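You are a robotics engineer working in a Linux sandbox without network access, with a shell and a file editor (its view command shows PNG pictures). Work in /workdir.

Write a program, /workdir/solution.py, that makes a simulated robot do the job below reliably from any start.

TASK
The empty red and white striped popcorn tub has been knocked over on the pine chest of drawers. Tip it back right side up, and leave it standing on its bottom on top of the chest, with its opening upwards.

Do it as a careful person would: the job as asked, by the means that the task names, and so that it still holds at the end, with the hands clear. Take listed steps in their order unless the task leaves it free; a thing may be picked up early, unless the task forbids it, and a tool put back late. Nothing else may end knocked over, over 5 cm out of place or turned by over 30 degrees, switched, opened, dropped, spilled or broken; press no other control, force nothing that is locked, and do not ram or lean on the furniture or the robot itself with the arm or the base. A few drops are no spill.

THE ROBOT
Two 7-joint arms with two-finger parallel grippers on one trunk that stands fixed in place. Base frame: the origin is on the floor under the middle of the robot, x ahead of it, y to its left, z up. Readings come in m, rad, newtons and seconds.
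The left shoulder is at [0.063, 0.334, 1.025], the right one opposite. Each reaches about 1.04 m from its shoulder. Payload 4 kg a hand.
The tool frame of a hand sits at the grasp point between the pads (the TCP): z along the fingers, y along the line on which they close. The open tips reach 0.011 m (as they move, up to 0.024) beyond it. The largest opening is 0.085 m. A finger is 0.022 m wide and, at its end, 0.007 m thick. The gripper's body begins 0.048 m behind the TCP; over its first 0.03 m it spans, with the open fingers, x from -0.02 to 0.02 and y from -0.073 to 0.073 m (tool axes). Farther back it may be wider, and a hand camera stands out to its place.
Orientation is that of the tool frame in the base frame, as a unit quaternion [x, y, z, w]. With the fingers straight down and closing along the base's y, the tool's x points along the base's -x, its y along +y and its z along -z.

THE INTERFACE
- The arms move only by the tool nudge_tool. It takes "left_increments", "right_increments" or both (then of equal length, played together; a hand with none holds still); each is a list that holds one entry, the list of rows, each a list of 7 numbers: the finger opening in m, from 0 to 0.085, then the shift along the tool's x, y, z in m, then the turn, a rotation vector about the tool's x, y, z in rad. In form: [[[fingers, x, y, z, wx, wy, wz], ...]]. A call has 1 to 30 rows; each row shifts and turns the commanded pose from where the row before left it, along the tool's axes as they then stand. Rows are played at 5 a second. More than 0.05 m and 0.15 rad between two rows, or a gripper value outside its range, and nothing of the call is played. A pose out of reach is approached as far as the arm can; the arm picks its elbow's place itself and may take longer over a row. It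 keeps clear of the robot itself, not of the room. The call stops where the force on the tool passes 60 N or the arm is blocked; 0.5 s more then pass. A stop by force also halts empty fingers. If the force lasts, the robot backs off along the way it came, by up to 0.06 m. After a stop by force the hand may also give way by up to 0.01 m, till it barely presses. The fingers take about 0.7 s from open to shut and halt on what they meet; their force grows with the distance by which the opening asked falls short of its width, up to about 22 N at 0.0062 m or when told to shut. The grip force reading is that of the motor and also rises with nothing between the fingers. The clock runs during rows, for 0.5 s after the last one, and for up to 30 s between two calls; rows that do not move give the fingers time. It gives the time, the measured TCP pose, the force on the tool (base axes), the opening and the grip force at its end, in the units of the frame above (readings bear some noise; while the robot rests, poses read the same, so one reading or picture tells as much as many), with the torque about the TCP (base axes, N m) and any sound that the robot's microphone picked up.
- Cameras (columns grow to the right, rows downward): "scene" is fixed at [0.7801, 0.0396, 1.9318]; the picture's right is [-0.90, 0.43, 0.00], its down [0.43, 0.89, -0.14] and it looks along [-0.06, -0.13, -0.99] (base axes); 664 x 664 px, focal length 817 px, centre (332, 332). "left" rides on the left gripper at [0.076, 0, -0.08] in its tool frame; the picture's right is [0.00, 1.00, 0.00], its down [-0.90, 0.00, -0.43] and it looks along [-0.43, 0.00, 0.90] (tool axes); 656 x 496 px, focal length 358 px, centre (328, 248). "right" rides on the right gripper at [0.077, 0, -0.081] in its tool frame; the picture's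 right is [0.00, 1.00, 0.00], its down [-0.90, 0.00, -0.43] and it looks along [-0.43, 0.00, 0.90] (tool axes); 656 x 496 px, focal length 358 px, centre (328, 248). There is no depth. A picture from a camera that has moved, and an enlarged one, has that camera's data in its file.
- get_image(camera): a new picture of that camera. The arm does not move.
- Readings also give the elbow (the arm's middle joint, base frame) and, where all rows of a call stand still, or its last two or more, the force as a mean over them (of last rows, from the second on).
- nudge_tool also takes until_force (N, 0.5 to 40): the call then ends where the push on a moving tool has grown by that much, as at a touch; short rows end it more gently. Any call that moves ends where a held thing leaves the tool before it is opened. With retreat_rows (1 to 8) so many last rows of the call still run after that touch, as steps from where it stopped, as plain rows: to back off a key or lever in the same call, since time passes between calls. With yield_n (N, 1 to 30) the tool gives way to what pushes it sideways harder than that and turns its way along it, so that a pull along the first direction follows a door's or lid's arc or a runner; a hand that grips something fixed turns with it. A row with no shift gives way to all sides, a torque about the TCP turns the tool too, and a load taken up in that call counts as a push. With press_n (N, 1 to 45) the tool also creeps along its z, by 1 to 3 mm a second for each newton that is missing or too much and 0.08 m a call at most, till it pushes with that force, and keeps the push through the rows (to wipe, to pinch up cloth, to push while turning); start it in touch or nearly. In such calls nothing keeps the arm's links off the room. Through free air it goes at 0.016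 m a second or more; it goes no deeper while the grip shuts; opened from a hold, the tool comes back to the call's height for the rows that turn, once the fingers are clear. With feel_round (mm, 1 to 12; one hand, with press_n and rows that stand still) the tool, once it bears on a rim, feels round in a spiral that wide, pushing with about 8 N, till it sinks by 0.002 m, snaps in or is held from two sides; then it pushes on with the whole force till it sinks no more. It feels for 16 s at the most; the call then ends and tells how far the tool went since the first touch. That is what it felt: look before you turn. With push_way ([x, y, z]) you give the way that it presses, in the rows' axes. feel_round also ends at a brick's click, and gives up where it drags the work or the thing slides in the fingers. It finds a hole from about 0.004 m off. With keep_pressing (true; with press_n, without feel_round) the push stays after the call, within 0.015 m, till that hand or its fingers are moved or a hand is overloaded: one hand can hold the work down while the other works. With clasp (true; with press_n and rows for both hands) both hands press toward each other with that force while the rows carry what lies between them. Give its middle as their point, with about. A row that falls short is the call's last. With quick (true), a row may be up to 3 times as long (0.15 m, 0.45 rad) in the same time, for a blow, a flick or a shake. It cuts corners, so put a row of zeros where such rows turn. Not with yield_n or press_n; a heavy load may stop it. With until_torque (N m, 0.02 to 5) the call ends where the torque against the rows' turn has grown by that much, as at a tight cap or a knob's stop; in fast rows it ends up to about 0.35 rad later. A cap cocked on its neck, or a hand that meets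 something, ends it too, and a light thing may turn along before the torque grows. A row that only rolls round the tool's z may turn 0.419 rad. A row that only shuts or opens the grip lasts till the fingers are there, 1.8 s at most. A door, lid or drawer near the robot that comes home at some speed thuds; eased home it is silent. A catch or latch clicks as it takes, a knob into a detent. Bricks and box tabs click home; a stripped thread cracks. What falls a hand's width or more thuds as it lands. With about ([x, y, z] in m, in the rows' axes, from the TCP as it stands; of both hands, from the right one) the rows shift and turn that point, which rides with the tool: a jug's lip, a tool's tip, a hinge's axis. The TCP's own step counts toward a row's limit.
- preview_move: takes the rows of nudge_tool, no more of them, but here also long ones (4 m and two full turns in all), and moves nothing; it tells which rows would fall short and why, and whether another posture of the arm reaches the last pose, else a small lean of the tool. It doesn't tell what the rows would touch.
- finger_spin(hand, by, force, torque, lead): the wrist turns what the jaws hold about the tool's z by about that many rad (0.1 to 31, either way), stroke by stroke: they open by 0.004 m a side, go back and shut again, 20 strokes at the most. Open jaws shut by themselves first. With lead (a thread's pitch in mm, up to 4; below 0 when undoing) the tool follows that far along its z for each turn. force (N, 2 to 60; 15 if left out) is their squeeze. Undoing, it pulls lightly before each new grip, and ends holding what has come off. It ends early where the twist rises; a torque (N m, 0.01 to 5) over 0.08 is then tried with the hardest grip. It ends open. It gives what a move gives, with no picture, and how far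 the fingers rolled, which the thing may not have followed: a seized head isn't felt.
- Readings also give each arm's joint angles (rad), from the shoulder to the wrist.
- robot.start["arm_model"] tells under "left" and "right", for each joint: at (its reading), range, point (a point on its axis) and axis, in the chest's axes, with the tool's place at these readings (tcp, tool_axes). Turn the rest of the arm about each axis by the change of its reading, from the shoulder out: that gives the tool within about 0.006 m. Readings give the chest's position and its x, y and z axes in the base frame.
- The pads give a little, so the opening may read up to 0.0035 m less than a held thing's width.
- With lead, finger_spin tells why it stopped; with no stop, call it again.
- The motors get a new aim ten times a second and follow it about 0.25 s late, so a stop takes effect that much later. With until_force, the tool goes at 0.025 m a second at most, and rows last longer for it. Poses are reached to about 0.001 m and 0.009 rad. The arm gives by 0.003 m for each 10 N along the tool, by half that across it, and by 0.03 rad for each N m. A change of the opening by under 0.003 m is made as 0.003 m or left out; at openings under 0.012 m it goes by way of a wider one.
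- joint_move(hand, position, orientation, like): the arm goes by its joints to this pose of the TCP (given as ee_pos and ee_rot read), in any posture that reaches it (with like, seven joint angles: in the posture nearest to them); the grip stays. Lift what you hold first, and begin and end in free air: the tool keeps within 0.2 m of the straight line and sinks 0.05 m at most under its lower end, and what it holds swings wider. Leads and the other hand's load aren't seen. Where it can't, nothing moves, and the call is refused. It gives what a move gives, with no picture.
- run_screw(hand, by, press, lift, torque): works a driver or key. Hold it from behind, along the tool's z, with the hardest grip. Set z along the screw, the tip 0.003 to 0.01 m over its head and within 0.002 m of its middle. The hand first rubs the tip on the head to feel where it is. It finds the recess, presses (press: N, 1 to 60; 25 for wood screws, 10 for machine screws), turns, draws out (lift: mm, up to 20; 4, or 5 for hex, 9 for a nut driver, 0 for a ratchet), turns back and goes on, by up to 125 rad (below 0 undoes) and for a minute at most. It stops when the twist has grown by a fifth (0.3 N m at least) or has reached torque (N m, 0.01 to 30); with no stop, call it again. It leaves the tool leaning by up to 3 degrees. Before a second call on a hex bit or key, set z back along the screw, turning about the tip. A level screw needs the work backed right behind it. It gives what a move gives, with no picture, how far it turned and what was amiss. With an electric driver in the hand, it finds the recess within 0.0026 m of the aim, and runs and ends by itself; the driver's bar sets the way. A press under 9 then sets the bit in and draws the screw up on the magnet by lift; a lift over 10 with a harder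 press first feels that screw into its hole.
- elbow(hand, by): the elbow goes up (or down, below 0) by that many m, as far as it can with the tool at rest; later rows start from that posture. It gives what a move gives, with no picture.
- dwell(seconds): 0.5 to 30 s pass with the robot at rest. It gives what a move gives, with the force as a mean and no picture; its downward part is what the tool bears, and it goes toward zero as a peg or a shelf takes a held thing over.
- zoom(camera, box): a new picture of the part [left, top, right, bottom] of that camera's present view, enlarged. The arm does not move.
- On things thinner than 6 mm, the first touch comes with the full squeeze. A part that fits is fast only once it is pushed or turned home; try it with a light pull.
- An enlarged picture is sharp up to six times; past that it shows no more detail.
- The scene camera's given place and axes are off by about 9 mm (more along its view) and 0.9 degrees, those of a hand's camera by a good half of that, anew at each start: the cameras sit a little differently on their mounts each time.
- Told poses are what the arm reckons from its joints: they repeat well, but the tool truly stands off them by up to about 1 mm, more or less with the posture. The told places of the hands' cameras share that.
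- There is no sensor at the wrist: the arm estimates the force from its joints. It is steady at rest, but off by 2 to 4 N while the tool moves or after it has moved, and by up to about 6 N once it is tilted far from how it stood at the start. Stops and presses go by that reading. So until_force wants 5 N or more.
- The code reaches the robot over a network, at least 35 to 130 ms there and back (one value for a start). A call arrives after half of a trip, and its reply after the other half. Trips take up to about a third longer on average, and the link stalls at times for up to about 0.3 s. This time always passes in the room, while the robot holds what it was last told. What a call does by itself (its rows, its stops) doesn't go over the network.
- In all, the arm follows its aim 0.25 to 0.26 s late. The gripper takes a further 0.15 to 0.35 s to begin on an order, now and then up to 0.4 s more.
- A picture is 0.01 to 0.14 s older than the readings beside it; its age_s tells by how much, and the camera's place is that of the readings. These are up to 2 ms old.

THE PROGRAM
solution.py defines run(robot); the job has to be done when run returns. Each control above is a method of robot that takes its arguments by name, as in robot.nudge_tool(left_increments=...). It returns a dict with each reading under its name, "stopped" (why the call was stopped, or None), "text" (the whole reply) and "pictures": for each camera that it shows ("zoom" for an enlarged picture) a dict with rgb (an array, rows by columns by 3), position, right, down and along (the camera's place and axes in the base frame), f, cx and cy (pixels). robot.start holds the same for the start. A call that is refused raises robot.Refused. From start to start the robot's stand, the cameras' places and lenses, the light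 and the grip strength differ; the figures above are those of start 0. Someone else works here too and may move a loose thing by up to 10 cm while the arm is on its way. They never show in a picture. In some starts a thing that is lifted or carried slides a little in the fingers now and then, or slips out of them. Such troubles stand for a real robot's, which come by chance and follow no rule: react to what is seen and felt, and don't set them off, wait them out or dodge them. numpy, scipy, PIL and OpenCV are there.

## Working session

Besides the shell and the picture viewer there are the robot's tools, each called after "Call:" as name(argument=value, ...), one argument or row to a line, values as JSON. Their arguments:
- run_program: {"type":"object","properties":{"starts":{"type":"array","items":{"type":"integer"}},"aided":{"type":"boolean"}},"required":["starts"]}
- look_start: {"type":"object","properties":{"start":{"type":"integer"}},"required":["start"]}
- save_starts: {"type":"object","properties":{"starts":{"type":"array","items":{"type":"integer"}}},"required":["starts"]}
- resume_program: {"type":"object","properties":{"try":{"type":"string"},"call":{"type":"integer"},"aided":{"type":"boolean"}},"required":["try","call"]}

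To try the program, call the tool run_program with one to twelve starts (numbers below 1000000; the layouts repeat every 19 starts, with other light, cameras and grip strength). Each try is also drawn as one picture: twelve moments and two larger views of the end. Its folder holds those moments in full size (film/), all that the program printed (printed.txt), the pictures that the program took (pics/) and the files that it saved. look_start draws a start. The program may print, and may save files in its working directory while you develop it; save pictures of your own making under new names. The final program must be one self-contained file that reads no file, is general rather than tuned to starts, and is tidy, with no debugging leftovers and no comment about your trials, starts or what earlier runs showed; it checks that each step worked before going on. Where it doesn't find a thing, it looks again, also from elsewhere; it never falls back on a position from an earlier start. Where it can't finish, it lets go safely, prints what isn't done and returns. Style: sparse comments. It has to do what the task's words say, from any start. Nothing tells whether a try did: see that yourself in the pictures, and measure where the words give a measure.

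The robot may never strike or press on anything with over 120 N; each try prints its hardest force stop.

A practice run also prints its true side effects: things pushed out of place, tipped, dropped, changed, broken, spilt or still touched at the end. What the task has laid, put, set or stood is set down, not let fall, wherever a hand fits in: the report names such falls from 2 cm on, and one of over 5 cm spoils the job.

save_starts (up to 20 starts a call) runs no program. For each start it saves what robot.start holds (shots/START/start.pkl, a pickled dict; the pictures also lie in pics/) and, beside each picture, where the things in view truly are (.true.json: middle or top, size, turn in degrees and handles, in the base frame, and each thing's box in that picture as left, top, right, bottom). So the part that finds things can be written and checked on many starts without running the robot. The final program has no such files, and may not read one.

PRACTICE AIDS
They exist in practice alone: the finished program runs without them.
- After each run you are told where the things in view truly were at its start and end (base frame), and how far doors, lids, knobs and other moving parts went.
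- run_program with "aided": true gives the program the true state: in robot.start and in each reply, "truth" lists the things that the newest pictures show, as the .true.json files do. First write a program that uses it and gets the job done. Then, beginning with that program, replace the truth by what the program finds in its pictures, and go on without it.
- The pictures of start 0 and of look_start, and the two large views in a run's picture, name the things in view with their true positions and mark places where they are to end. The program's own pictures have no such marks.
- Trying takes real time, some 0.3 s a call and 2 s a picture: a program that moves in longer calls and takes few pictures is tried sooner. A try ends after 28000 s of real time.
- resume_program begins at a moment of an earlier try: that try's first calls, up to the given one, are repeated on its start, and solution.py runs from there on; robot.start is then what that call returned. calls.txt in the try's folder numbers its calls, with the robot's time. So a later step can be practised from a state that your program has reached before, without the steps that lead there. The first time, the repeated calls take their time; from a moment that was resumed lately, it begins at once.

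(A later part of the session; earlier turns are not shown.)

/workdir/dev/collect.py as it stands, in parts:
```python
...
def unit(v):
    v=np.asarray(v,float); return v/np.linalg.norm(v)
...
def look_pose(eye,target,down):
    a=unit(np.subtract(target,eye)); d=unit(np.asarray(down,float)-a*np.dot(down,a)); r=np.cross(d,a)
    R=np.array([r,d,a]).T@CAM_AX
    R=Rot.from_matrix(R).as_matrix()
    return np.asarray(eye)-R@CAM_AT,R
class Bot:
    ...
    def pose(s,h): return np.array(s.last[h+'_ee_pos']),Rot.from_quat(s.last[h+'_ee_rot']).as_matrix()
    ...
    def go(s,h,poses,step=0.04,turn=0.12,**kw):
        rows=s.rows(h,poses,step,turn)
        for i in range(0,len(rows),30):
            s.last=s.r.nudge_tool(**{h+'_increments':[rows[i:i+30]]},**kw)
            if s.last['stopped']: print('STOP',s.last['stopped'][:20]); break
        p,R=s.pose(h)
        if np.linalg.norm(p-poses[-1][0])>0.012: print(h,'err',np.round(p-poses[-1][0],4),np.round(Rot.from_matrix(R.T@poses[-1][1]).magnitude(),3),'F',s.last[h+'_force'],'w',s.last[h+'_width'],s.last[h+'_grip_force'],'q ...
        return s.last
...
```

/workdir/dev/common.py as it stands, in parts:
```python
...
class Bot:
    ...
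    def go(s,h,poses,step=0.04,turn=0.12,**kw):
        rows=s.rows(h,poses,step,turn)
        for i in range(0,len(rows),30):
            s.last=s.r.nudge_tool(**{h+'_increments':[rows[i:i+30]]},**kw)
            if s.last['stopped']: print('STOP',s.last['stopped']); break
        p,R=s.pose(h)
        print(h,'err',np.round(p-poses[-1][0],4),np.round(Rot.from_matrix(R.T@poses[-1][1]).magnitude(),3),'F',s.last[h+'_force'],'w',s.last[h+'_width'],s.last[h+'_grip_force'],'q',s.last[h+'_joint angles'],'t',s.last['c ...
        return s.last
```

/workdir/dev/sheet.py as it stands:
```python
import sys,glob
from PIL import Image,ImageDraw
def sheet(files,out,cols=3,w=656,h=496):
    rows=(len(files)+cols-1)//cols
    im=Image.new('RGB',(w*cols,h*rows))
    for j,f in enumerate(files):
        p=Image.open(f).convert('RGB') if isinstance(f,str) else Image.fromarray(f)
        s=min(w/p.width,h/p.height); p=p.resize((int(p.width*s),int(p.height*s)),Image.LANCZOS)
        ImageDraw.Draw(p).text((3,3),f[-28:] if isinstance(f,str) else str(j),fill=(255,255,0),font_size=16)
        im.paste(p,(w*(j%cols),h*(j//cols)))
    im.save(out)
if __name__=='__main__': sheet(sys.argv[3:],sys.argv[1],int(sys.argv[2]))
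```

```bash
cd /workdir; cat dev/common.py > solution.py; sed -i "s/^        print(h,'err'/        if np.linalg.norm(p-poses[-1][0])>0.012: print(h,'err'/; s/print('STOP',s.last\['stopped'\])/print('STOP',s.last['stopped'][:20])/" solution.py; cat >> solution.py <<'EOF'
def tub(r):
    for t in r['truth']:
        if t['name']=='popcorn tub': return t
def run(robot):
    b=Bot(robot); shots=[]
    def keep(tag,cam,g,key=None):
        shots.append(dict(tag=tag,cam=cam,pic=g['pictures'][key or cam],truth=g['truth'],state={k:v for k,v in b.last.items() if k.startswith(('left_','right_'))}))
    def snap(tag,cams):
        for cam in cams:
            if cam=='zoom':
                P=robot.start['pictures']['scene']; d=c-P['position']; z=d@P['along']
                u=P['cx']+P['f']*(d@P['right'])/z; v=P['cy']+P['f']*(d@P['down'])/z; r=P['f']*0.24/z
                box=[int(max(0,u-r)),int(max(0,v-r)),int(min(664,u+r)),int(min(664,v+r))]
                g=robot.zoom(camera='scene',box=box); keep(tag,'scene',g,'zoom')
            else: g=robot.get_image(camera=cam); keep(tag,cam,g)
        return g
    for cam in('scene','left','right'): keep('start',cam,robot.start)
    t=tub(robot.start); c=np.array(t['centre'])
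    b.go('left',[look_pose(c+[-0.37,0.17,0.17],c+[0,-0.04,0],[0,0,1])])
    snap('look',['left','zoom'])
    top=look_pose(c+[-0.04,-0.07,0.31],c+[0.04,-0.07,0],[1,0,0.3])
    top=look_pose(c+[-0.04,-0.07,0.31],c+[0.04,-0.07,0],[-1,0,0]) if 0 else top
    # camera on the far side of the hand
    a=unit([0.08,0,-0.31]); 
    top=look_pose(c+[-0.04,-0.07,0.31],c+[0.04,-0.07,0],[-1,0,0])
    mid=(np.array([0.55,c[1]-0.1,1.1]),top[1]@Rot.from_rotvec([0,0,-np.pi/2]).as_matrix())
    b.go('right',[mid,top])
    g=snap('top',['right'])
    if np.linalg.norm(tub(g)['centre']-c)>0.005: print('MOVED',tub(g)); snap('moved',['left','zoom']); pickle.dump(shots,open('shots.pkl','wb')); return
    tl=np.radians(83); yw=-np.pi/2
    a=np.array([np.sin(tl)*np.cos(yw),np.sin(tl)*np.sin(yw),np.cos(tl)])
    u=unit([0,0,1]-a*a[2]); sl=0.1; B=np.radians(45); d=0.012
    n=u*np.cos(sl)-a*np.sin(sl); g=-(a*np.cos(sl)+u*np.sin(sl)); tt=np.cross(u,a)
    z=g*np.cos(B)+tt*np.sin(B); R=np.array([np.cross(n,z),n,z]).T
    p=c+0.0675*a+0.076*u+d*g+0.002*n
    b.grip['right']=0.05
    b.go('right',[(p-0.15*z+[0,0,0.05],R),(p-0.12*z-0.01*g,R)])
    t=tub(snap('pre',['right']))
    if np.linalg.norm(t['centre']-c)>0.005: print('MOVED',t); snap('moved',['left','zoom']); pickle.dump(shots,open('shots.pkl','wb')); return
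    b.go('right',[(p,R)],step=0.015)
    snap('at',['right'])
    b.grip['right']=0.0
    b.go('right',[(p,R)])
    snap('grip',['right'])
    ax=unit(np.cross(a,[0,0,1]))
    c1=np.array([c[0],c[1]-0.083,0.697+0.0675]); poses=[]
    for s in np.linspace(0,1,11):
        Q=Rot.from_rotvec([0,0,0.3*s]).as_matrix()@Rot.from_rotvec(ax*tl*s).as_matrix()
        th=tl*(1-s); h=0.0675*np.cos(th)+0.0625*np.sin(th)
        cc=c+(c1-c)*(0.2+0.8*s); cc[2]=0.697+h+0.032
        poses.append((cc+Q@(p-c),Q@R))
    for i,j,tag in((0,6,'mid'),(6,11,'up')):
        b.go('right',poses[i:j],step=0.02,turn=0.08); t=tub(snap(tag,['right','left','zoom']))
    if t['tilt']>4 or b.last['right_width']<0.005: print('SLIP',t)
    q,Q=poses[-1]
    b.go('right',[(q-[0,0,0.04],Q)],step=0.004,until_force=5)
    q,Q=b.pose('right')
    b.grip['right']=0.045; b.go('right',[(q,Q)])
    b.go('right',[(q-0.14*Q[:,2]+[0,0,0.02],Q)],step=0.02); snap('end',['right','left','zoom'])
    pickle.dump(shots,open('shots.pkl','wb'))
EOF
cp solution.py dev/collect.py
```

```text
(no output)
```

Call:
run_program(
  starts=[21],
  aided=true,
)

```text
start 21: the program ran to its end; ended at 30 s after 25 calls; force stops 0; side effects: none; picture: runs/005_start21/film.png
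truly, at the start (base frame, m): popcorn tub middle [0.92, -0.077, 0.769], turned -90.0 degrees
truly, at the end (base frame, m): popcorn tub middle [0.921, -0.157, 0.765], turned -72.0 degrees; pine chest top top [0.922, 0.038, 0.697], turned -90.0 degrees; tealight middle [0.855, -0.08, 0.705], turned -90.0 degrees; kitchen roll middle [0.92, 0.065, 0.812], turned -90.0 degrees; tealight middle [0.985, -0.08, 0.705], turned -90.0 degrees; lamp pull chain middle [0.918, 0.185, 0.954], slid to -0.0 (shut 0.0, open 0.02); table lamp middle [0.922, 0.203, 0.935], turned -90.0 degrees; table lamp shade middle [0.922, 0.219, 1.117], turned to -0.0 degrees (shut 0.0, open 360.0); maraca middle [0.884, -0.514, 0.999], turned -81.0 degrees; top chest drawer middle [0.872, 0.038, 0.563], slid to 0.0 (shut 0.0, open 0.19); ceramic cactus ornament middle [0.885, -0.471, 0.71], turned -90.0 degrees
truly, parts that move: lamp pull chain slides from 0 (shut) to 20 (open) mm: -0 at the start, -0 to -0 on the way, -0 at the end; table lamp shade turns from 0 (shut) to 360 (open) degrees: -0 at the start, -0 to -0 on the way, -0 at the end; top chest drawer slides from 0 (shut) to 190 (open) mm: 0 at the start, 0 to 0 on the way, 0 at the end
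STOP stopped in row 10 (r
```

```bash
cd /workdir; python3 -c "
import sys,pickle;sys.path.insert(0,'dev')
from sheet import *
s=pickle.load(open('runs/005_start21/shots.pkl','rb'))
for x in s: print(x['tag'],x['cam'],x['state']['right_joint angles'])
sheet([s[i]['pic']['rgb'] for i in (3,4,5,6,10,11,13,14,15)],'v/s.png',3,560,424)"
```

```text
start scene [0.579, 0.099, -0.007, 1.276, 0.002, 1.768, 2.555]
start left [0.579, 0.099, -0.007, 1.276, 0.002, 1.768, 2.555]
start right [0.579, 0.099, -0.007, 1.276, 0.002, 1.768, 2.555]
look left [0.579, 0.099, -0.007, 1.276, 0.002, 1.768, 2.555]
look scene [0.579, 0.099, -0.007, 1.276, 0.002, 1.768, 2.555]
top right [0.421, 0.934, 0.354, 0.894, -0.148, 0.668, -0.222]
pre right [0.12, 1.251, 0.56, 1.377, 0.808, -1.424, 0.972]
at right [0.194, 1.393, 0.511, 0.979, 0.759, -1.121, 0.815]
grip right [0.19, 1.393, 0.513, 0.976, 0.761, -1.121, 0.813]
mid right [0.401, 1.201, 0.892, 0.908, 1.312, -0.932, 0.616]
mid left [0.401, 1.201, 0.892, 0.908, 1.312, -0.932, 0.616]
mid scene [0.401, 1.201, 0.892, 0.908, 1.312, -0.932, 0.616]
up right [0.698, 1.302, 1.152, 0.993, 1.574, -0.684, 0.798]
up left [0.698, 1.302, 1.152, 0.993, 1.574, -0.684, 0.798]
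up scene [0.698, 1.302, 1.152, 0.993, 1.574, -0.684, 0.798]
end right [0.892, 1.031, 1.189, 1.414, 1.581, -0.707, 1.018]
end left [0.892, 1.031, 1.189, 1.414, 1.581, -0.707, 1.018]
end scene [0.892, 1.031, 1.189, 1.414, 1.581, -0.707, 1.018]
```

View /workdir/v/s.png

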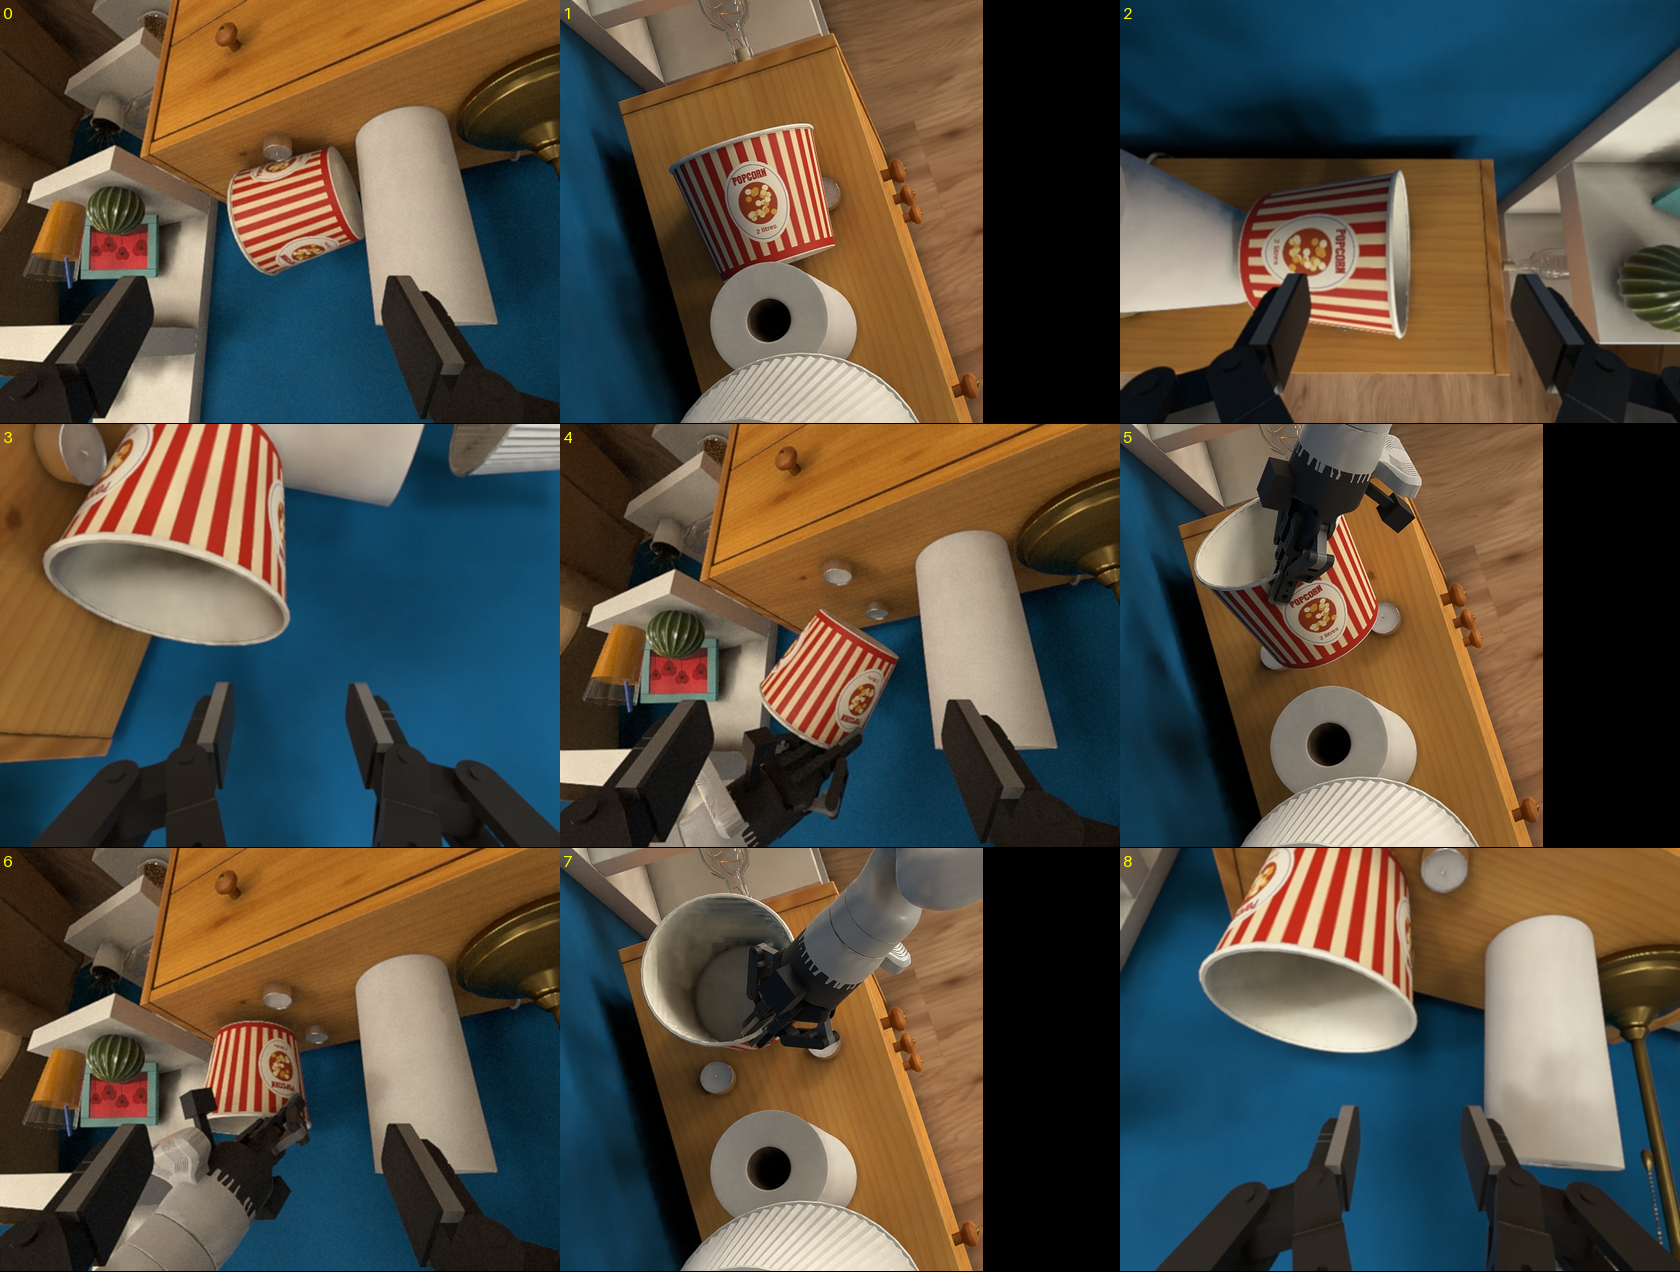

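```bash
cd /workdir; python3 - <<'EOF'
s=open('solution.py').read()
s=s.replace("top=look_pose(c+[-0.04,-0.07,0.31],c+[0.04,-0.07,0],[-1,0,0])\n    mid","top=look_pose(c+[-0.055,-0.075,0.30],c+[-0.055,-0.075,0],[-1,0,0])\n    mid")
s=s.replace("print('STOP',s.last['stopped'][:20])","('until_force' in kw) or print('STOP',s.last['stopped'])")
open('solution.py','w').write(s)
EOF
cp solution.py dev/collect.py
```

```text
(no output)
```

Call:
run_program(
  starts=[100,101,102,103,104,105,106,107,108,109,110,111],
  aided=true,
)

```text
start 100: the program ran to its end; ended at 34 s after 25 calls; force stops 0; side effects: none; picture: runs/006_start100/film.png
truly, at the start (base frame, m): popcorn tub middle [0.92, -0.077, 0.769], turned -90.0 degrees
truly, at the end (base frame, m): popcorn tub middle [0.92, -0.156, 0.765], turned -72.0 degrees; pine chest top top [0.922, 0.038, 0.697], turned -90.0 degrees; tealight middle [0.855, -0.08, 0.705], turned -90.0 degrees; kitchen roll middle [0.92, 0.065, 0.812], turned -90.0 degrees; tealight middle [0.985, -0.08, 0.705], turned -90.0 degrees; lamp pull chain middle [0.918, 0.185, 0.954], slid to -0.0 (shut 0.0, open 0.02); table lamp middle [0.922, 0.203, 0.935], turned -90.0 degrees; table lamp shade middle [0.922, 0.219, 1.117], turned to -0.0 degrees (shut 0.0, open 360.0); maraca middle [0.884, -0.514, 0.999], turned -81.0 degrees; top chest drawer middle [0.872, 0.038, 0.563], slid to 0.0 (shut 0.0, open 0.19); ceramic cactus ornament middle [0.885, -0.471, 0.71], turned -90.0 degrees
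truly, parts that move: lamp pull chain slides from 0 (shut) to 20 (open) mm: -0 at the start, -0 to -0 on the way, -0 at the end; table lamp shade turns from 0 (shut) to 360 (open) degrees: -0 at the start, -0 to -0 on the way, -0 at the end; top chest drawer slides from 0 (shut) to 190 (open) mm: 0 at the start, 0 to 0 on the way, 0 at the end

start 101: the program ran to its end; ended at 31 s after 25 calls; force stops 0; side effects: none; picture: runs/006_start101/film.png
truly, at the start (base frame, m): popcorn tub middle [0.87, -0.127, 0.769], turned -90.0 degrees
truly, at the end (base frame, m): popcorn tub middle [0.871, -0.208, 0.765], turned -72.0 degrees; pine chest top top [0.871, -0.012, 0.697], turned -90.0 degrees; tealight middle [0.805, -0.13, 0.705], turned -90.0 degrees; kitchen roll middle [0.87, 0.015, 0.812], turned -90.0 degrees; tealight middle [0.935, -0.13, 0.705], turned -90.0 degrees; lamp pull chain middle [0.868, 0.135, 0.954], slid to -0.0 (shut 0.0, open 0.02); table lamp middle [0.872, 0.153, 0.935], turned -90.0 degrees; table lamp shade middle [0.872, 0.169, 1.117], turned to -0.0 degrees (shut 0.0, open 360.0); maraca middle [0.834, -0.564, 0.999], turned -81.0 degrees; top chest drawer middle [0.822, -0.012, 0.563], slid to 0.0 (shut 0.0, open 0.19); ceramic cactus ornament middle [0.835, -0.521, 0.71], turned -90.0 degrees
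truly, parts that move: lamp pull chain slides from 0 (shut) to 20 (open) mm: -0 at the start, -0 to -0 on the way, -0 at the end; table lamp shade turns from 0 (shut) to 360 (open) degrees: -0 at the start, -0 to -0 on the way, -0 at the end; top chest drawer slides from 0 (shut) to 190 (open) mm: 0 at the start, 0 to 0 on the way, 0 at the end

start 102: the program ran to its end; ended at 33 s after 25 calls; force stops 0; side effects: none; picture: runs/006_start102/film.png
truly, at the start (base frame, m): popcorn tub middle [0.87, -0.027, 0.769], turned -90.0 degrees; pine chest top top [0.872, 0.088, 0.697], turned -90.0 degrees
truly, at the end (base frame, m): popcorn tub middle [0.874, -0.106, 0.765], turned -69.0 degrees; pine chest top top [0.872, 0.088, 0.697], turned -90.0 degrees; tealight middle [0.805, -0.03, 0.705], turned -90.0 degrees; kitchen roll middle [0.87, 0.115, 0.812], turned -90.0 degrees; tealight middle [0.935, -0.03, 0.705], turned -90.0 degrees; lamp pull chain middle [0.868, 0.235, 0.954], slid to -0.0 (shut 0.0, open 0.02); table lamp middle [0.872, 0.253, 0.935], turned -90.0 degrees; table lamp shade middle [0.872, 0.269, 1.117], turned to -0.0 degrees (shut 0.0, open 360.0); maraca middle [0.834, -0.464, 0.999], turned -81.0 degrees; top chest drawer middle [0.822, 0.088, 0.563], slid to 0.0 (shut 0.0, open 0.19); ceramic cactus ornament middle [0.835, -0.421, 0.71], turned -90.0 degrees
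truly, parts that move: lamp pull chain slides from 0 (shut) to 20 (open) mm: -0 at the start, -0 to -0 on the way, -0 at the end; table lamp shade turns from 0 (shut) to 360 (open) degrees: -0 at the start, -0 to -0 on the way, -0 at the end; top chest drawer slides from 0 (shut) to 190 (open) mm: 0 at the start, 0 to 0 on the way, 0 at the end
right err [-0.0007  0.0001  0.0125] 0.01 F [-2.8, 1.3, 2.4] w 0.0076 32.6 q [0.873, 1.346, 1.234, 1.145, 1.475, -0.675, 0.791] t 28.7

start 103: the program ran to its end; ended at 31 s after 25 calls; force stops 0; side effects: none; picture: runs/006_start103/film.png
truly, at the start (base frame, m): popcorn tub middle [0.92, -0.077, 0.769], turned -90.0 degrees
truly, at the end (base frame, m): popcorn tub middle [0.919, -0.158, 0.765], turned -72.0 degrees; pine chest top top [0.922, 0.038, 0.697], turned -90.0 degrees; tealight middle [0.855, -0.08, 0.705], turned -90.0 degrees; kitchen roll middle [0.92, 0.065, 0.812], turned -90.0 degrees; tealight middle [0.985, -0.08, 0.705], turned -90.0 degrees; lamp pull chain middle [0.918, 0.185, 0.954], slid to -0.0 (shut 0.0, open 0.02); table lamp middle [0.922, 0.203, 0.935], turned -90.0 degrees; table lamp shade middle [0.922, 0.22, 1.117], turned to -0.0 degrees (shut 0.0, open 360.0); top chest drawer middle [0.872, 0.038, 0.563], slid to 0.0 (shut 0.0, open 0.19); ceramic cactus ornament middle [0.885, -0.471, 0.71], turned -90.0 degrees
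truly, parts that move: lamp pull chain slides from 0 (shut) to 20 (open) mm: -0 at the start, -0 to -0 on the way, -0 at the end; table lamp shade turns from 0 (shut) to 360 (open) degrees: -0 at the start, -0 to -0 on the way, -0 at the end; top chest drawer slides from 0 (shut) to 190 (open) mm: 0 at the start, 0 to 0 on the way, 0 at the end

start 104: the program ran to its end; ended at 31 s after 25 calls; force stops 0; side effects: none; picture: runs/006_start104/film.png
truly, at the start (base frame, m): popcorn tub middle [0.87, -0.127, 0.769], turned -90.0 degrees; pine chest top top [0.871, -0.012, 0.697], turned -90.0 degrees
truly, at the end (base frame, m): popcorn tub middle [0.87, -0.207, 0.765], turned -74.0 degrees; pine chest top top [0.871, -0.012, 0.697], turned -90.0 degrees; tealight middle [0.805, -0.13, 0.705], turned -90.0 degrees; kitchen roll middle [0.87, 0.015, 0.812], turned -90.0 degrees; tealight middle [0.935, -0.13, 0.705], turned -90.0 degrees; lamp pull chain middle [0.868, 0.135, 0.954], slid to -0.0 (shut 0.0, open 0.02); table lamp middle [0.872, 0.153, 0.935], turned -90.0 degrees; table lamp shade middle [0.872, 0.169, 1.117], turned to -0.0 degrees (shut 0.0, open 360.0); maraca middle [0.834, -0.564, 0.999], turned -81.0 degrees; top chest drawer middle [0.822, -0.012, 0.563], slid to 0.0 (shut 0.0, open 0.19); ceramic cactus ornament middle [0.835, -0.521, 0.71], turned -90.0 degrees
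truly, parts that move: lamp pull chain slides from 0 (shut) to 20 (open) mm: -0 at the start, -0 to -0 on the way, -0 at the end; table lamp shade turns from 0 (shut) to 360 (open) degrees: -0 at the start, -0 to -0 on the way, -0 at the end; top chest drawer slides from 0 (shut) to 190 (open) mm: 0 at the start, 0 to 0 on the way, 0 at the end

start 105: the program ran to its end; ended at 33 s after 25 calls; force stops 0; side effects: none; picture: runs/006_start105/film.png
truly, at the start (base frame, m): popcorn tub middle [0.87, -0.027, 0.769], turned -90.0 degrees; pine chest top top [0.872, 0.088, 0.697], turned -90.0 degrees
truly, at the end (base frame, m): popcorn tub middle [0.87, -0.107, 0.765], turned -72.0 degrees; pine chest top top [0.872, 0.088, 0.697], turned -90.0 degrees; tealight middle [0.805, -0.03, 0.705], turned -90.0 degrees; kitchen roll middle [0.87, 0.115, 0.812], turned -90.0 degrees; tealight middle [0.935, -0.03, 0.705], turned -90.0 degrees; lamp pull chain middle [0.868, 0.235, 0.954], slid to -0.0 (shut 0.0, open 0.02); table lamp middle [0.872, 0.253, 0.935], turned -90.0 degrees; table lamp shade middle [0.872, 0.269, 1.117], turned to -0.0 degrees (shut 0.0, open 360.0); maraca middle [0.834, -0.464, 0.999], turned -81.0 degrees; top chest drawer middle [0.822, 0.088, 0.563], slid to 0.0 (shut 0.0, open 0.19); ceramic cactus ornament middle [0.835, -0.421, 0.71], turned -90.0 degrees
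truly, parts that move: table lamp shade turns from 0 (shut) to 360 (open) degrees: -0 at the start, -0 to -0 on the way, -0 at the end; top chest drawer slides from 0 (shut) to 190 (open) mm: 0 at the start, 0 to 0 on the way, 0 at the end; lamp pull chain slides from 0 (shut) to 20 (open) mm: -0 at the start, -0 to -0 on the way, -0 at the end

start 106: the program ran to its end; ended at 32 s after 25 calls; force stops 0; side effects: none; picture: runs/006_start106/film.png
truly, at the start (base frame, m): popcorn tub middle [0.92, -0.077, 0.769], turned -90.0 degrees
truly, at the end (base frame, m): popcorn tub middle [0.92, -0.158, 0.765], turned -73.0 degrees; pine chest top top [0.922, 0.038, 0.697], turned -90.0 degrees; tealight middle [0.855, -0.08, 0.705], turned -90.0 degrees; kitchen roll middle [0.92, 0.065, 0.812], turned -90.0 degrees; tealight middle [0.985, -0.08, 0.705], turned -90.0 degrees; lamp pull chain middle [0.918, 0.185, 0.954], slid to -0.0 (shut 0.0, open 0.02); table lamp middle [0.922, 0.203, 0.935], turned -90.0 degrees; table lamp shade middle [0.922, 0.22, 1.117], turned to -0.0 degrees (shut 0.0, open 360.0); maraca middle [0.884, -0.514, 0.999], turned -81.0 degrees; top chest drawer middle [0.872, 0.038, 0.563], slid to 0.0 (shut 0.0, open 0.19); ceramic cactus ornament middle [0.885, -0.471, 0.71], turned -90.0 degrees
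truly, parts that move: table lamp shade turns from 0 (shut) to 360 (open) degrees: -0 at the start, -0 to -0 on the way, -0 at the end; top chest drawer slides from 0 (shut) to 190 (open) mm: 0 at the start, 0 to 0 on the way, 0 at the end; lamp pull chain slides from 0 (shut) to 20 (open) mm: -0 at the start, -0 to -0 on the way, -0 at the end

start 107: the program ran to its end; ended at 30 s after 25 calls; force stops 0; side effects: none; picture: runs/006_start107/film.png
truly, at the start (base frame, m): popcorn tub middle [0.87, -0.127, 0.769], turned -90.0 degrees
truly, at the end (base frame, m): popcorn tub middle [0.87, -0.207, 0.765], turned -73.0 degrees; pine chest top top [0.871, -0.012, 0.697], turned -90.0 degrees; tealight middle [0.805, -0.13, 0.705], turned -90.0 degrees; kitchen roll middle [0.87, 0.015, 0.812], turned -90.0 degrees; tealight middle [0.935, -0.13, 0.705], turned -90.0 degrees; lamp pull chain middle [0.868, 0.135, 0.954], slid to -0.0 (shut 0.0, open 0.02); table lamp middle [0.872, 0.153, 0.935], turned -90.0 degrees; table lamp shade middle [0.872, 0.169, 1.117], turned to -0.0 degrees (shut 0.0, open 360.0); maraca middle [0.834, -0.564, 0.999], turned -81.0 degrees; top chest drawer middle [0.822, -0.012, 0.563], slid to 0.0 (shut 0.0, open 0.19); ceramic cactus ornament middle [0.835, -0.521, 0.71], turned -90.0 degrees
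truly, parts that move: lamp pull chain slides from 0 (shut) to 20 (open) mm: -0 at the start, -0 to -0 on the way, -0 at the end; table lamp shade turns from 0 (shut) to 360 (open) degrees: -0 at the start, -0 to -0 on the way, -0 at the end; top chest drawer slides from 0 (shut) to 190 (open) mm: 0 at the start, 0 to 0 on the way, 0 at the end

start 108: the program ran to its end; ended at 31 s after 25 calls; force stops 0; side effects: none; picture: runs/006_start108/film.png
truly, at the start (base frame, m): popcorn tub middle [0.87, -0.027, 0.769], turned -90.0 degrees; pine chest top top [0.872, 0.088, 0.697], turned -90.0 degrees
truly, at the end (base frame, m): popcorn tub middle [0.871, -0.108, 0.765], turned -73.0 degrees; pine chest top top [0.872, 0.088, 0.697], turned -90.0 degrees; tealight middle [0.805, -0.03, 0.705], turned -90.0 degrees; kitchen roll middle [0.87, 0.115, 0.812], turned -90.0 degrees; tealight middle [0.935, -0.03, 0.705], turned -90.0 degrees; lamp pull chain middle [0.868, 0.235, 0.954], slid to -0.0 (shut 0.0, open 0.02); table lamp middle [0.872, 0.253, 0.935], turned -90.0 degrees; table lamp shade middle [0.872, 0.269, 1.117], turned to -0.0 degrees (shut 0.0, open 360.0); maraca middle [0.834, -0.464, 0.999], turned -81.0 degrees; top chest drawer middle [0.822, 0.088, 0.563], slid to 0.0 (shut 0.0, open 0.19); ceramic cactus ornament middle [0.835, -0.421, 0.71], turned -90.0 degrees
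truly, parts that move: table lamp shade turns from 0 (shut) to 360 (open) degrees: -0 at the start, -0 to -0 on the way, -0 at the end; top chest drawer slides from 0 (shut) to 190 (open) mm: 0 at the start, 0 to 0 on the way, 0 at the end; lamp pull chain slides from 0 (shut) to 20 (open) mm: -0 at the start, -0 to -0 on the way, -0 at the end

start 109: the program ran to its end; ended at 31 s after 25 calls; force stops 0; side effects: none; picture: runs/006_start109/film.png
truly, at the start (base frame, m): popcorn tub middle [0.92, -0.077, 0.769], turned -90.0 degrees; pine chest top top [0.922, 0.038, 0.697], turned -90.0 degrees
truly, at the end (base frame, m): popcorn tub middle [0.919, -0.158, 0.765], turned -73.0 degrees; pine chest top top [0.922, 0.038, 0.697], turned -90.0 degrees; tealight middle [0.855, -0.08, 0.705], turned -90.0 degrees; kitchen roll middle [0.92, 0.065, 0.812], turned -90.0 degrees; tealight middle [0.985, -0.08, 0.705], turned -90.0 degrees; lamp pull chain middle [0.918, 0.185, 0.954], slid to -0.0 (shut 0.0, open 0.02); table lamp middle [0.922, 0.203, 0.935], turned -90.0 degrees; table lamp shade middle [0.922, 0.22, 1.117], turned to -0.0 degrees (shut 0.0, open 360.0); maraca middle [0.884, -0.514, 0.999], turned -81.0 degrees; top chest drawer middle [0.872, 0.038, 0.563], slid to 0.0 (shut 0.0, open 0.19); ceramic cactus ornament middle [0.885, -0.471, 0.71], turned -90.0 degrees
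truly, parts that move: table lamp shade turns from 0 (shut) to 360 (open) degrees: -0 at the start, -0 to -0 on the way, -0 at the end; top chest drawer slides from 0 (shut) to 190 (open) mm: 0 at the start, 0 to 0 on the way, 0 at the end; lamp pull chain slides from 0 (shut) to 20 (open) mm: -0 at the start, -0 to -0 on the way, -0 at the end

start 110: the program ran to its end; ended at 31 s after 25 calls; force stops 0; side effects: none; picture: runs/006_start110/film.png
truly, at the start (base frame, m): popcorn tub middle [0.87, -0.027, 0.769], turned -90.0 degrees; pine chest top top [0.872, 0.088, 0.697], turned -90.0 degrees
truly, at the end (base frame, m): popcorn tub middle [0.871, -0.108, 0.765], turned -73.0 degrees; pine chest top top [0.872, 0.088, 0.697], turned -90.0 degrees; tealight middle [0.805, -0.03, 0.705], turned -90.0 degrees; kitchen roll middle [0.87, 0.115, 0.812], turned -90.0 degrees; tealight middle [0.935, -0.03, 0.705], turned -90.0 degrees; lamp pull chain middle [0.868, 0.235, 0.954], slid to -0.0 (shut 0.0, open 0.02); table lamp middle [0.872, 0.253, 0.935], turned -90.0 degrees; table lamp shade middle [0.872, 0.269, 1.117], turned to -0.0 degrees (shut 0.0, open 360.0); maraca middle [0.834, -0.464, 0.999], turned -81.0 degrees; top chest drawer middle [0.822, 0.088, 0.563], slid to 0.0 (shut 0.0, open 0.19); ceramic cactus ornament middle [0.835, -0.421, 0.71], turned -90.0 degrees
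truly, parts that move: lamp pull chain slides from 0 (shut) to 20 (open) mm: -0 at the start, -0 to -0 on the way, -0 at the end; table lamp shade turns from 0 (shut) to 360 (open) degrees: -0 at the start, -0 to -0 on the way, -0 at the end; top chest drawer slides from 0 (shut) to 190 (open) mm: 0 at the start, 0 to 0 on the way, 0 at the end

start 111: the program ran to its end; ended at 32 s after 25 calls; force stops 0; side effects: none; picture: runs/006_start111/film.png
truly, at the start (base frame, m): popcorn tub middle [0.92, -0.077, 0.769], turned -90.0 degrees; pine chest top top [0.922, 0.038, 0.697], turned -90.0 degrees
truly, at the end (base frame, m): popcorn tub middle [0.92, -0.156, 0.765], turned -73.0 degrees; pine chest top top [0.922, 0.038, 0.697], turned -90.0 degrees; tealight middle [0.855, -0.08, 0.705], turned -90.0 degrees; kitchen roll middle [0.92, 0.065, 0.812], turned -90.0 degrees; tealight middle [0.985, -0.08, 0.705], turned -90.0 degrees; lamp pull chain middle [0.918, 0.185, 0.954], slid to -0.0 (shut 0.0, open 0.02); table lamp middle [0.922, 0.203, 0.935], turned -90.0 degrees; table lamp shade middle [0.922, 0.219, 1.117], turned to -0.0 degrees (shut 0.0, open 360.0); maraca middle [0.884, -0.514, 0.999], turned -81.0 degrees; top chest drawer middle [0.872, 0.038, 0.563], slid to 0.0 (shut 0.0, open 0.19); ceramic cactus ornament middle [0.885, -0.471, 0.71], turned -90.0 degrees
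truly, parts that move: table lamp shade turns from 0 (shut) to 360 (open) degrees: -0 at the start, -0 to -0 on the way, -0 at the end; top chest drawer slides from 0 (shut) to 190 (open) mm: 0 at the start, 0 to 0 on the way, 0 at the end; lamp pull chain slides from 0 (shut) to 20 (open) mm: -0 at the start, -0 to -0 on the way, -0 at the end
```

Call:
save_starts(
  starts=[200,201,202,203,204,205,206,207,208,209,210,211,212,213,214,215,216,217,218,219],
)

```text
shots/200: start.pkl, pics/000_scene.true.json, pics/000_right.true.json, pics/000_left.true.json
shots/201: start.pkl, pics/000_scene.true.json, pics/000_right.true.json, pics/000_left.true.json
shots/202: start.pkl, pics/000_scene.true.json, pics/000_right.true.json, pics/000_left.true.json
shots/203: start.pkl, pics/000_scene.true.json, pics/000_right.true.json, pics/000_left.true.json
shots/204: start.pkl, pics/000_scene.true.json, pics/000_right.true.json, pics/000_left.true.json
shots/205: start.pkl, pics/000_scene.true.json, pics/000_right.true.json, pics/000_left.true.json
shots/206: start.pkl, pics/000_scene.true.json, pics/000_right.true.json, pics/000_left.true.json
shots/207: start.pkl, pics/000_scene.true.json, pics/000_right.true.json, pics/000_left.true.json
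shots/208: start.pkl, pics/000_scene.true.json, pics/000_right.true.json, pics/000_left.true.json
shots/209: start.pkl, pics/000_scene.true.json, pics/000_right.true.json, pics/000_left.true.json
shots/210: start.pkl, pics/000_scene.true.json, pics/000_right.true.json, pics/000_left.true.json
shots/211: start.pkl, pics/000_scene.true.json, pics/000_right.true.json, pics/000_left.true.json
shots/212: start.pkl, pics/000_scene.true.json, pics/000_right.true.json, pics/000_left.true.json
shots/213: start.pkl, pics/000_scene.true.json, pics/000_right.true.json, pics/000_left.true.json
shots/214: start.pkl, pics/000_scene.true.json, pics/000_right.true.json, pics/000_left.true.json
shots/215: start.pkl, pics/000_scene.true.json, pics/000_right.true.json, pics/000_left.true.json
shots/216: start.pkl, pics/000_scene.true.json, pics/000_right.true.json, pics/000_left.true.json
shots/217: start.pkl, pics/000_scene.true.json, pics/000_right.true.json, pics/000_left.true.json
shots/218: start.pkl, pics/000_scene.true.json, pics/000_right.true.json, pics/000_left.true.json
shots/219: start.pkl, pics/000_scene.true.json, pics/000_right.true.json, pics/000_left.true.json
```

```bash
cd /workdir; python3 -c "
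import sys,pickle;sys.path.insert(0,'dev')
from sheet import *
L=[]
for n in range(100,112):
    s=pickle.load(open(f'runs/006_start{n}/shots.pkl','rb'))
    L.append(s[5]['pic']['rgb'])
sheet(L,'v/s.png',4,480,363)"
```

```text
(no output)
```

View /workdir/v/s.png

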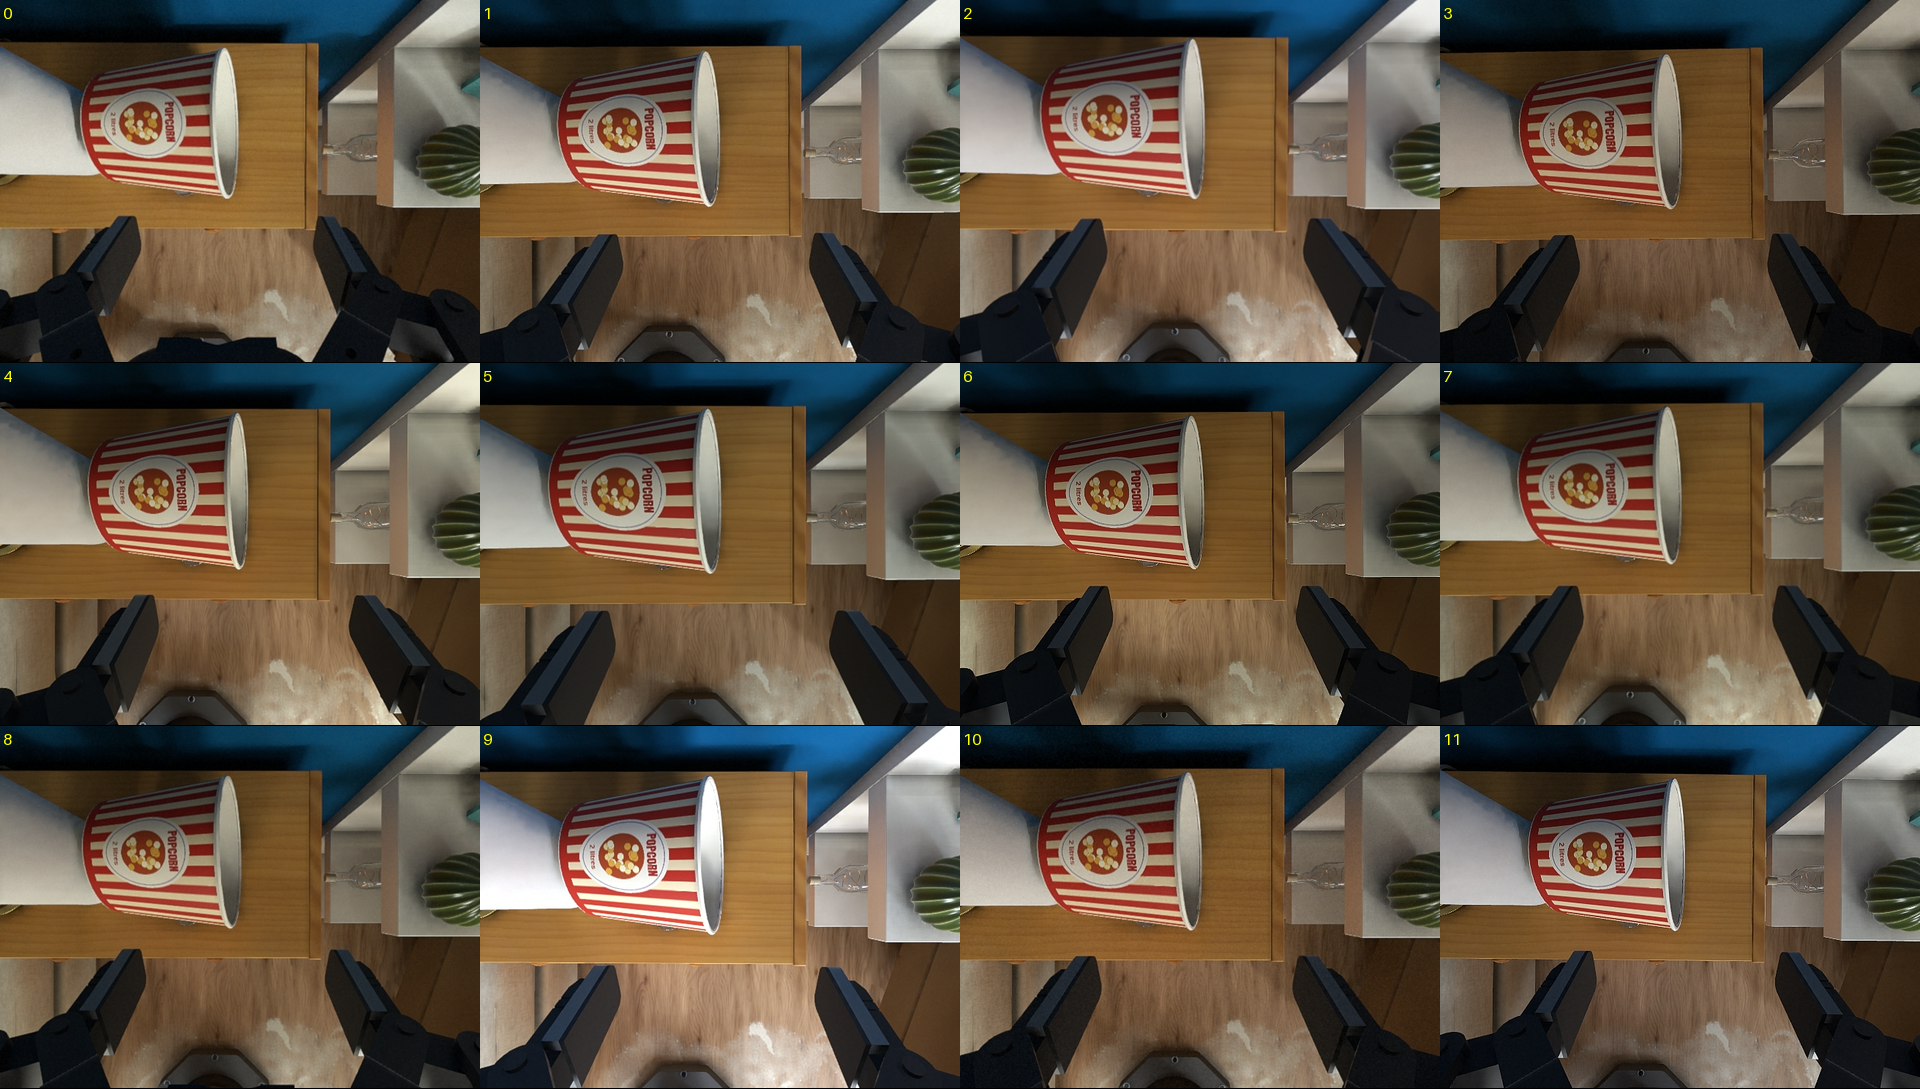

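```bash
cd /workdir; cat > dev/stats.py <<'EOF'
import pickle,numpy as np,cv2
def proj(P,X):
    d=X-P['position']; z=d@P['along']
    return np.stack([P['cx']+P['f']*(d@P['right'])/z,P['cy']+P['f']*(d@P['down'])/z],-1)
def samp(P,X):
    im=cv2.GaussianBlur(P['rgb'].astype(np.float32),(0,0),1.0); uv=proj(P,X).round().astype(int)
    ok=(uv[:,0]>=0)&(uv[:,0]<im.shape[1])&(uv[:,1]>=0)&(uv[:,1]<im.shape[0]); uv=uv[ok]
    return im[uv[:,1],uv[:,0]]
def grid(x0,x1,y0,y1,z):
    return np.array([[x,y,z] for x in np.linspace(x0,x1,15) for y in np.linspace(y0,y1,15)])
def d(c):
    h=cv2.cvtColor(c[None]/255,cv2.COLOR_RGB2HSV)[0]
    q=lambda v,f:'/'.join(f%x for x in np.percentile(v,[5,50,95]))
    return 'H'+q(h[:,0],'%d')+' S'+q(h[:,1]*100,'%d')+' V%d'%(np.median(h[:,2])*255)
for n in range(100,112):
    s=pickle.load(open(f'runs/006_start{n}/shots.pkl','rb'))
    c=np.array([t for t in s[0]['truth'] if t['name']=='popcorn tub'][0]['centre']); c[2]=0
    T=s[5]['pic'];L=s[10]['pic'];Z=s[14]['pic']
    print(n,'top:',d(samp(T,c+grid(-.11,.11,-.15,-.09,.697))),'|floor',d(samp(T,c+grid(-.18,-.145,-.13,0,.697))),'|L wood',d(samp(L,c+grid(-.11,0.0,-.15,-.05,.697))),'|L tea',d(samp(L,c+grid(-.072,-.058,-.01,.004,.714))),'|Z',d(samp(Z,c+grid(-.11,-0.1,-.15,0.1,.697))))
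EOF
python3 dev/stats.py
```

```text
100 top: H33/35/36 S62/65/67 V147 |floor H29/31/33 S40/42/44 V143 |L wood H31/33/34 S63/65/68 V176 |L tea H29/35/72 S4/15/52 V180 |Z H32/33/214 S6/65/69 V175
101 top: H32/33/34 S61/64/67 V134 |floor H27/28/29 S43/46/48 V123 |L wood H28/29/30 S64/67/70 V149 |L tea H32/34/37 S10/11/14 V146 |Z H30/31/221 S7/65/67 V154
102 top: H32/33/34 S61/63/66 V141 |floor H26/27/29 S40/42/45 V137 |L wood H31/32/33 S58/60/63 V149 |L tea H187/203/210 S2/3/4 V157 |Z H28/32/241 S5/63/67 V148
103 top: H31/32/33 S66/69/71 V110 |floor H26/27/29 S41/43/46 V108 |L wood H30/31/33 S66/68/70 V128 |L tea H47/51/55 S7/8/9 V136 |Z H30/32/211 S5/66/70 V139
104 top: H32/33/35 S64/67/70 V123 |floor H28/29/30 S42/44/46 V125 |L wood H31/32/33 S64/66/69 V124 |L tea H48/61/65 S7/7/10 V135 |Z H31/33/209 S4/52/68 V79
105 top: H33/34/35 S61/64/66 V122 |floor H29/30/31 S39/41/45 V123 |L wood H30/31/32 S63/65/68 V146 |L tea H57/65/71 S4/5/6 V151 |Z H31/128/214 S5/59/67 V71
106 top: H32/33/34 S66/69/71 V108 |floor H30/32/32 S42/44/47 V142 |L wood H28/29/30 S70/72/74 V124 |L tea H28/31/35 S16/19/63 V131 |Z H32/33/209 S6/65/67 V162
107 top: H33/34/35 S64/67/69 V113 |floor H30/31/32 S44/45/47 V126 |L wood H30/31/33 S66/69/71 V131 |L tea H31/39/51 S11/20/62 V141 |Z H35/37/178 S8/63/65 V111
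108 top: H32/33/34 S65/68/70 V116 |floor H27/28/29 S46/49/51 V116 |L wood H29/30/31 S67/69/72 V131 |L tea H31/38/40 S13/15/23 V132 |Z H30/32/211 S4/59/68 V152
109 top: H32/33/34 S56/60/62 V166 |floor H26/27/28 S34/37/39 V179 |L wood H29/30/31 S59/61/64 V155 |L tea H237/246/280 S1/3/4 V167 |Z H27/33/220 S4/61/66 V179
110 top: H31/32/33 S64/67/69 V121 |floor H26/27/28 S43/46/48 V126 |L wood H29/29/30 S69/70/73 V120 |L tea H30/34/36 S14/14/22 V136 |Z H31/33/218 S2/63/67 V143
111 top: H31/33/34 S58/62/65 V125 |floor H24/26/28 S36/38/40 V119 |L wood H30/31/32 S60/62/65 V149 |L tea H49/186/196 S1/2/2 V150 |Z H32/34/213 S3/58/62 V149
```

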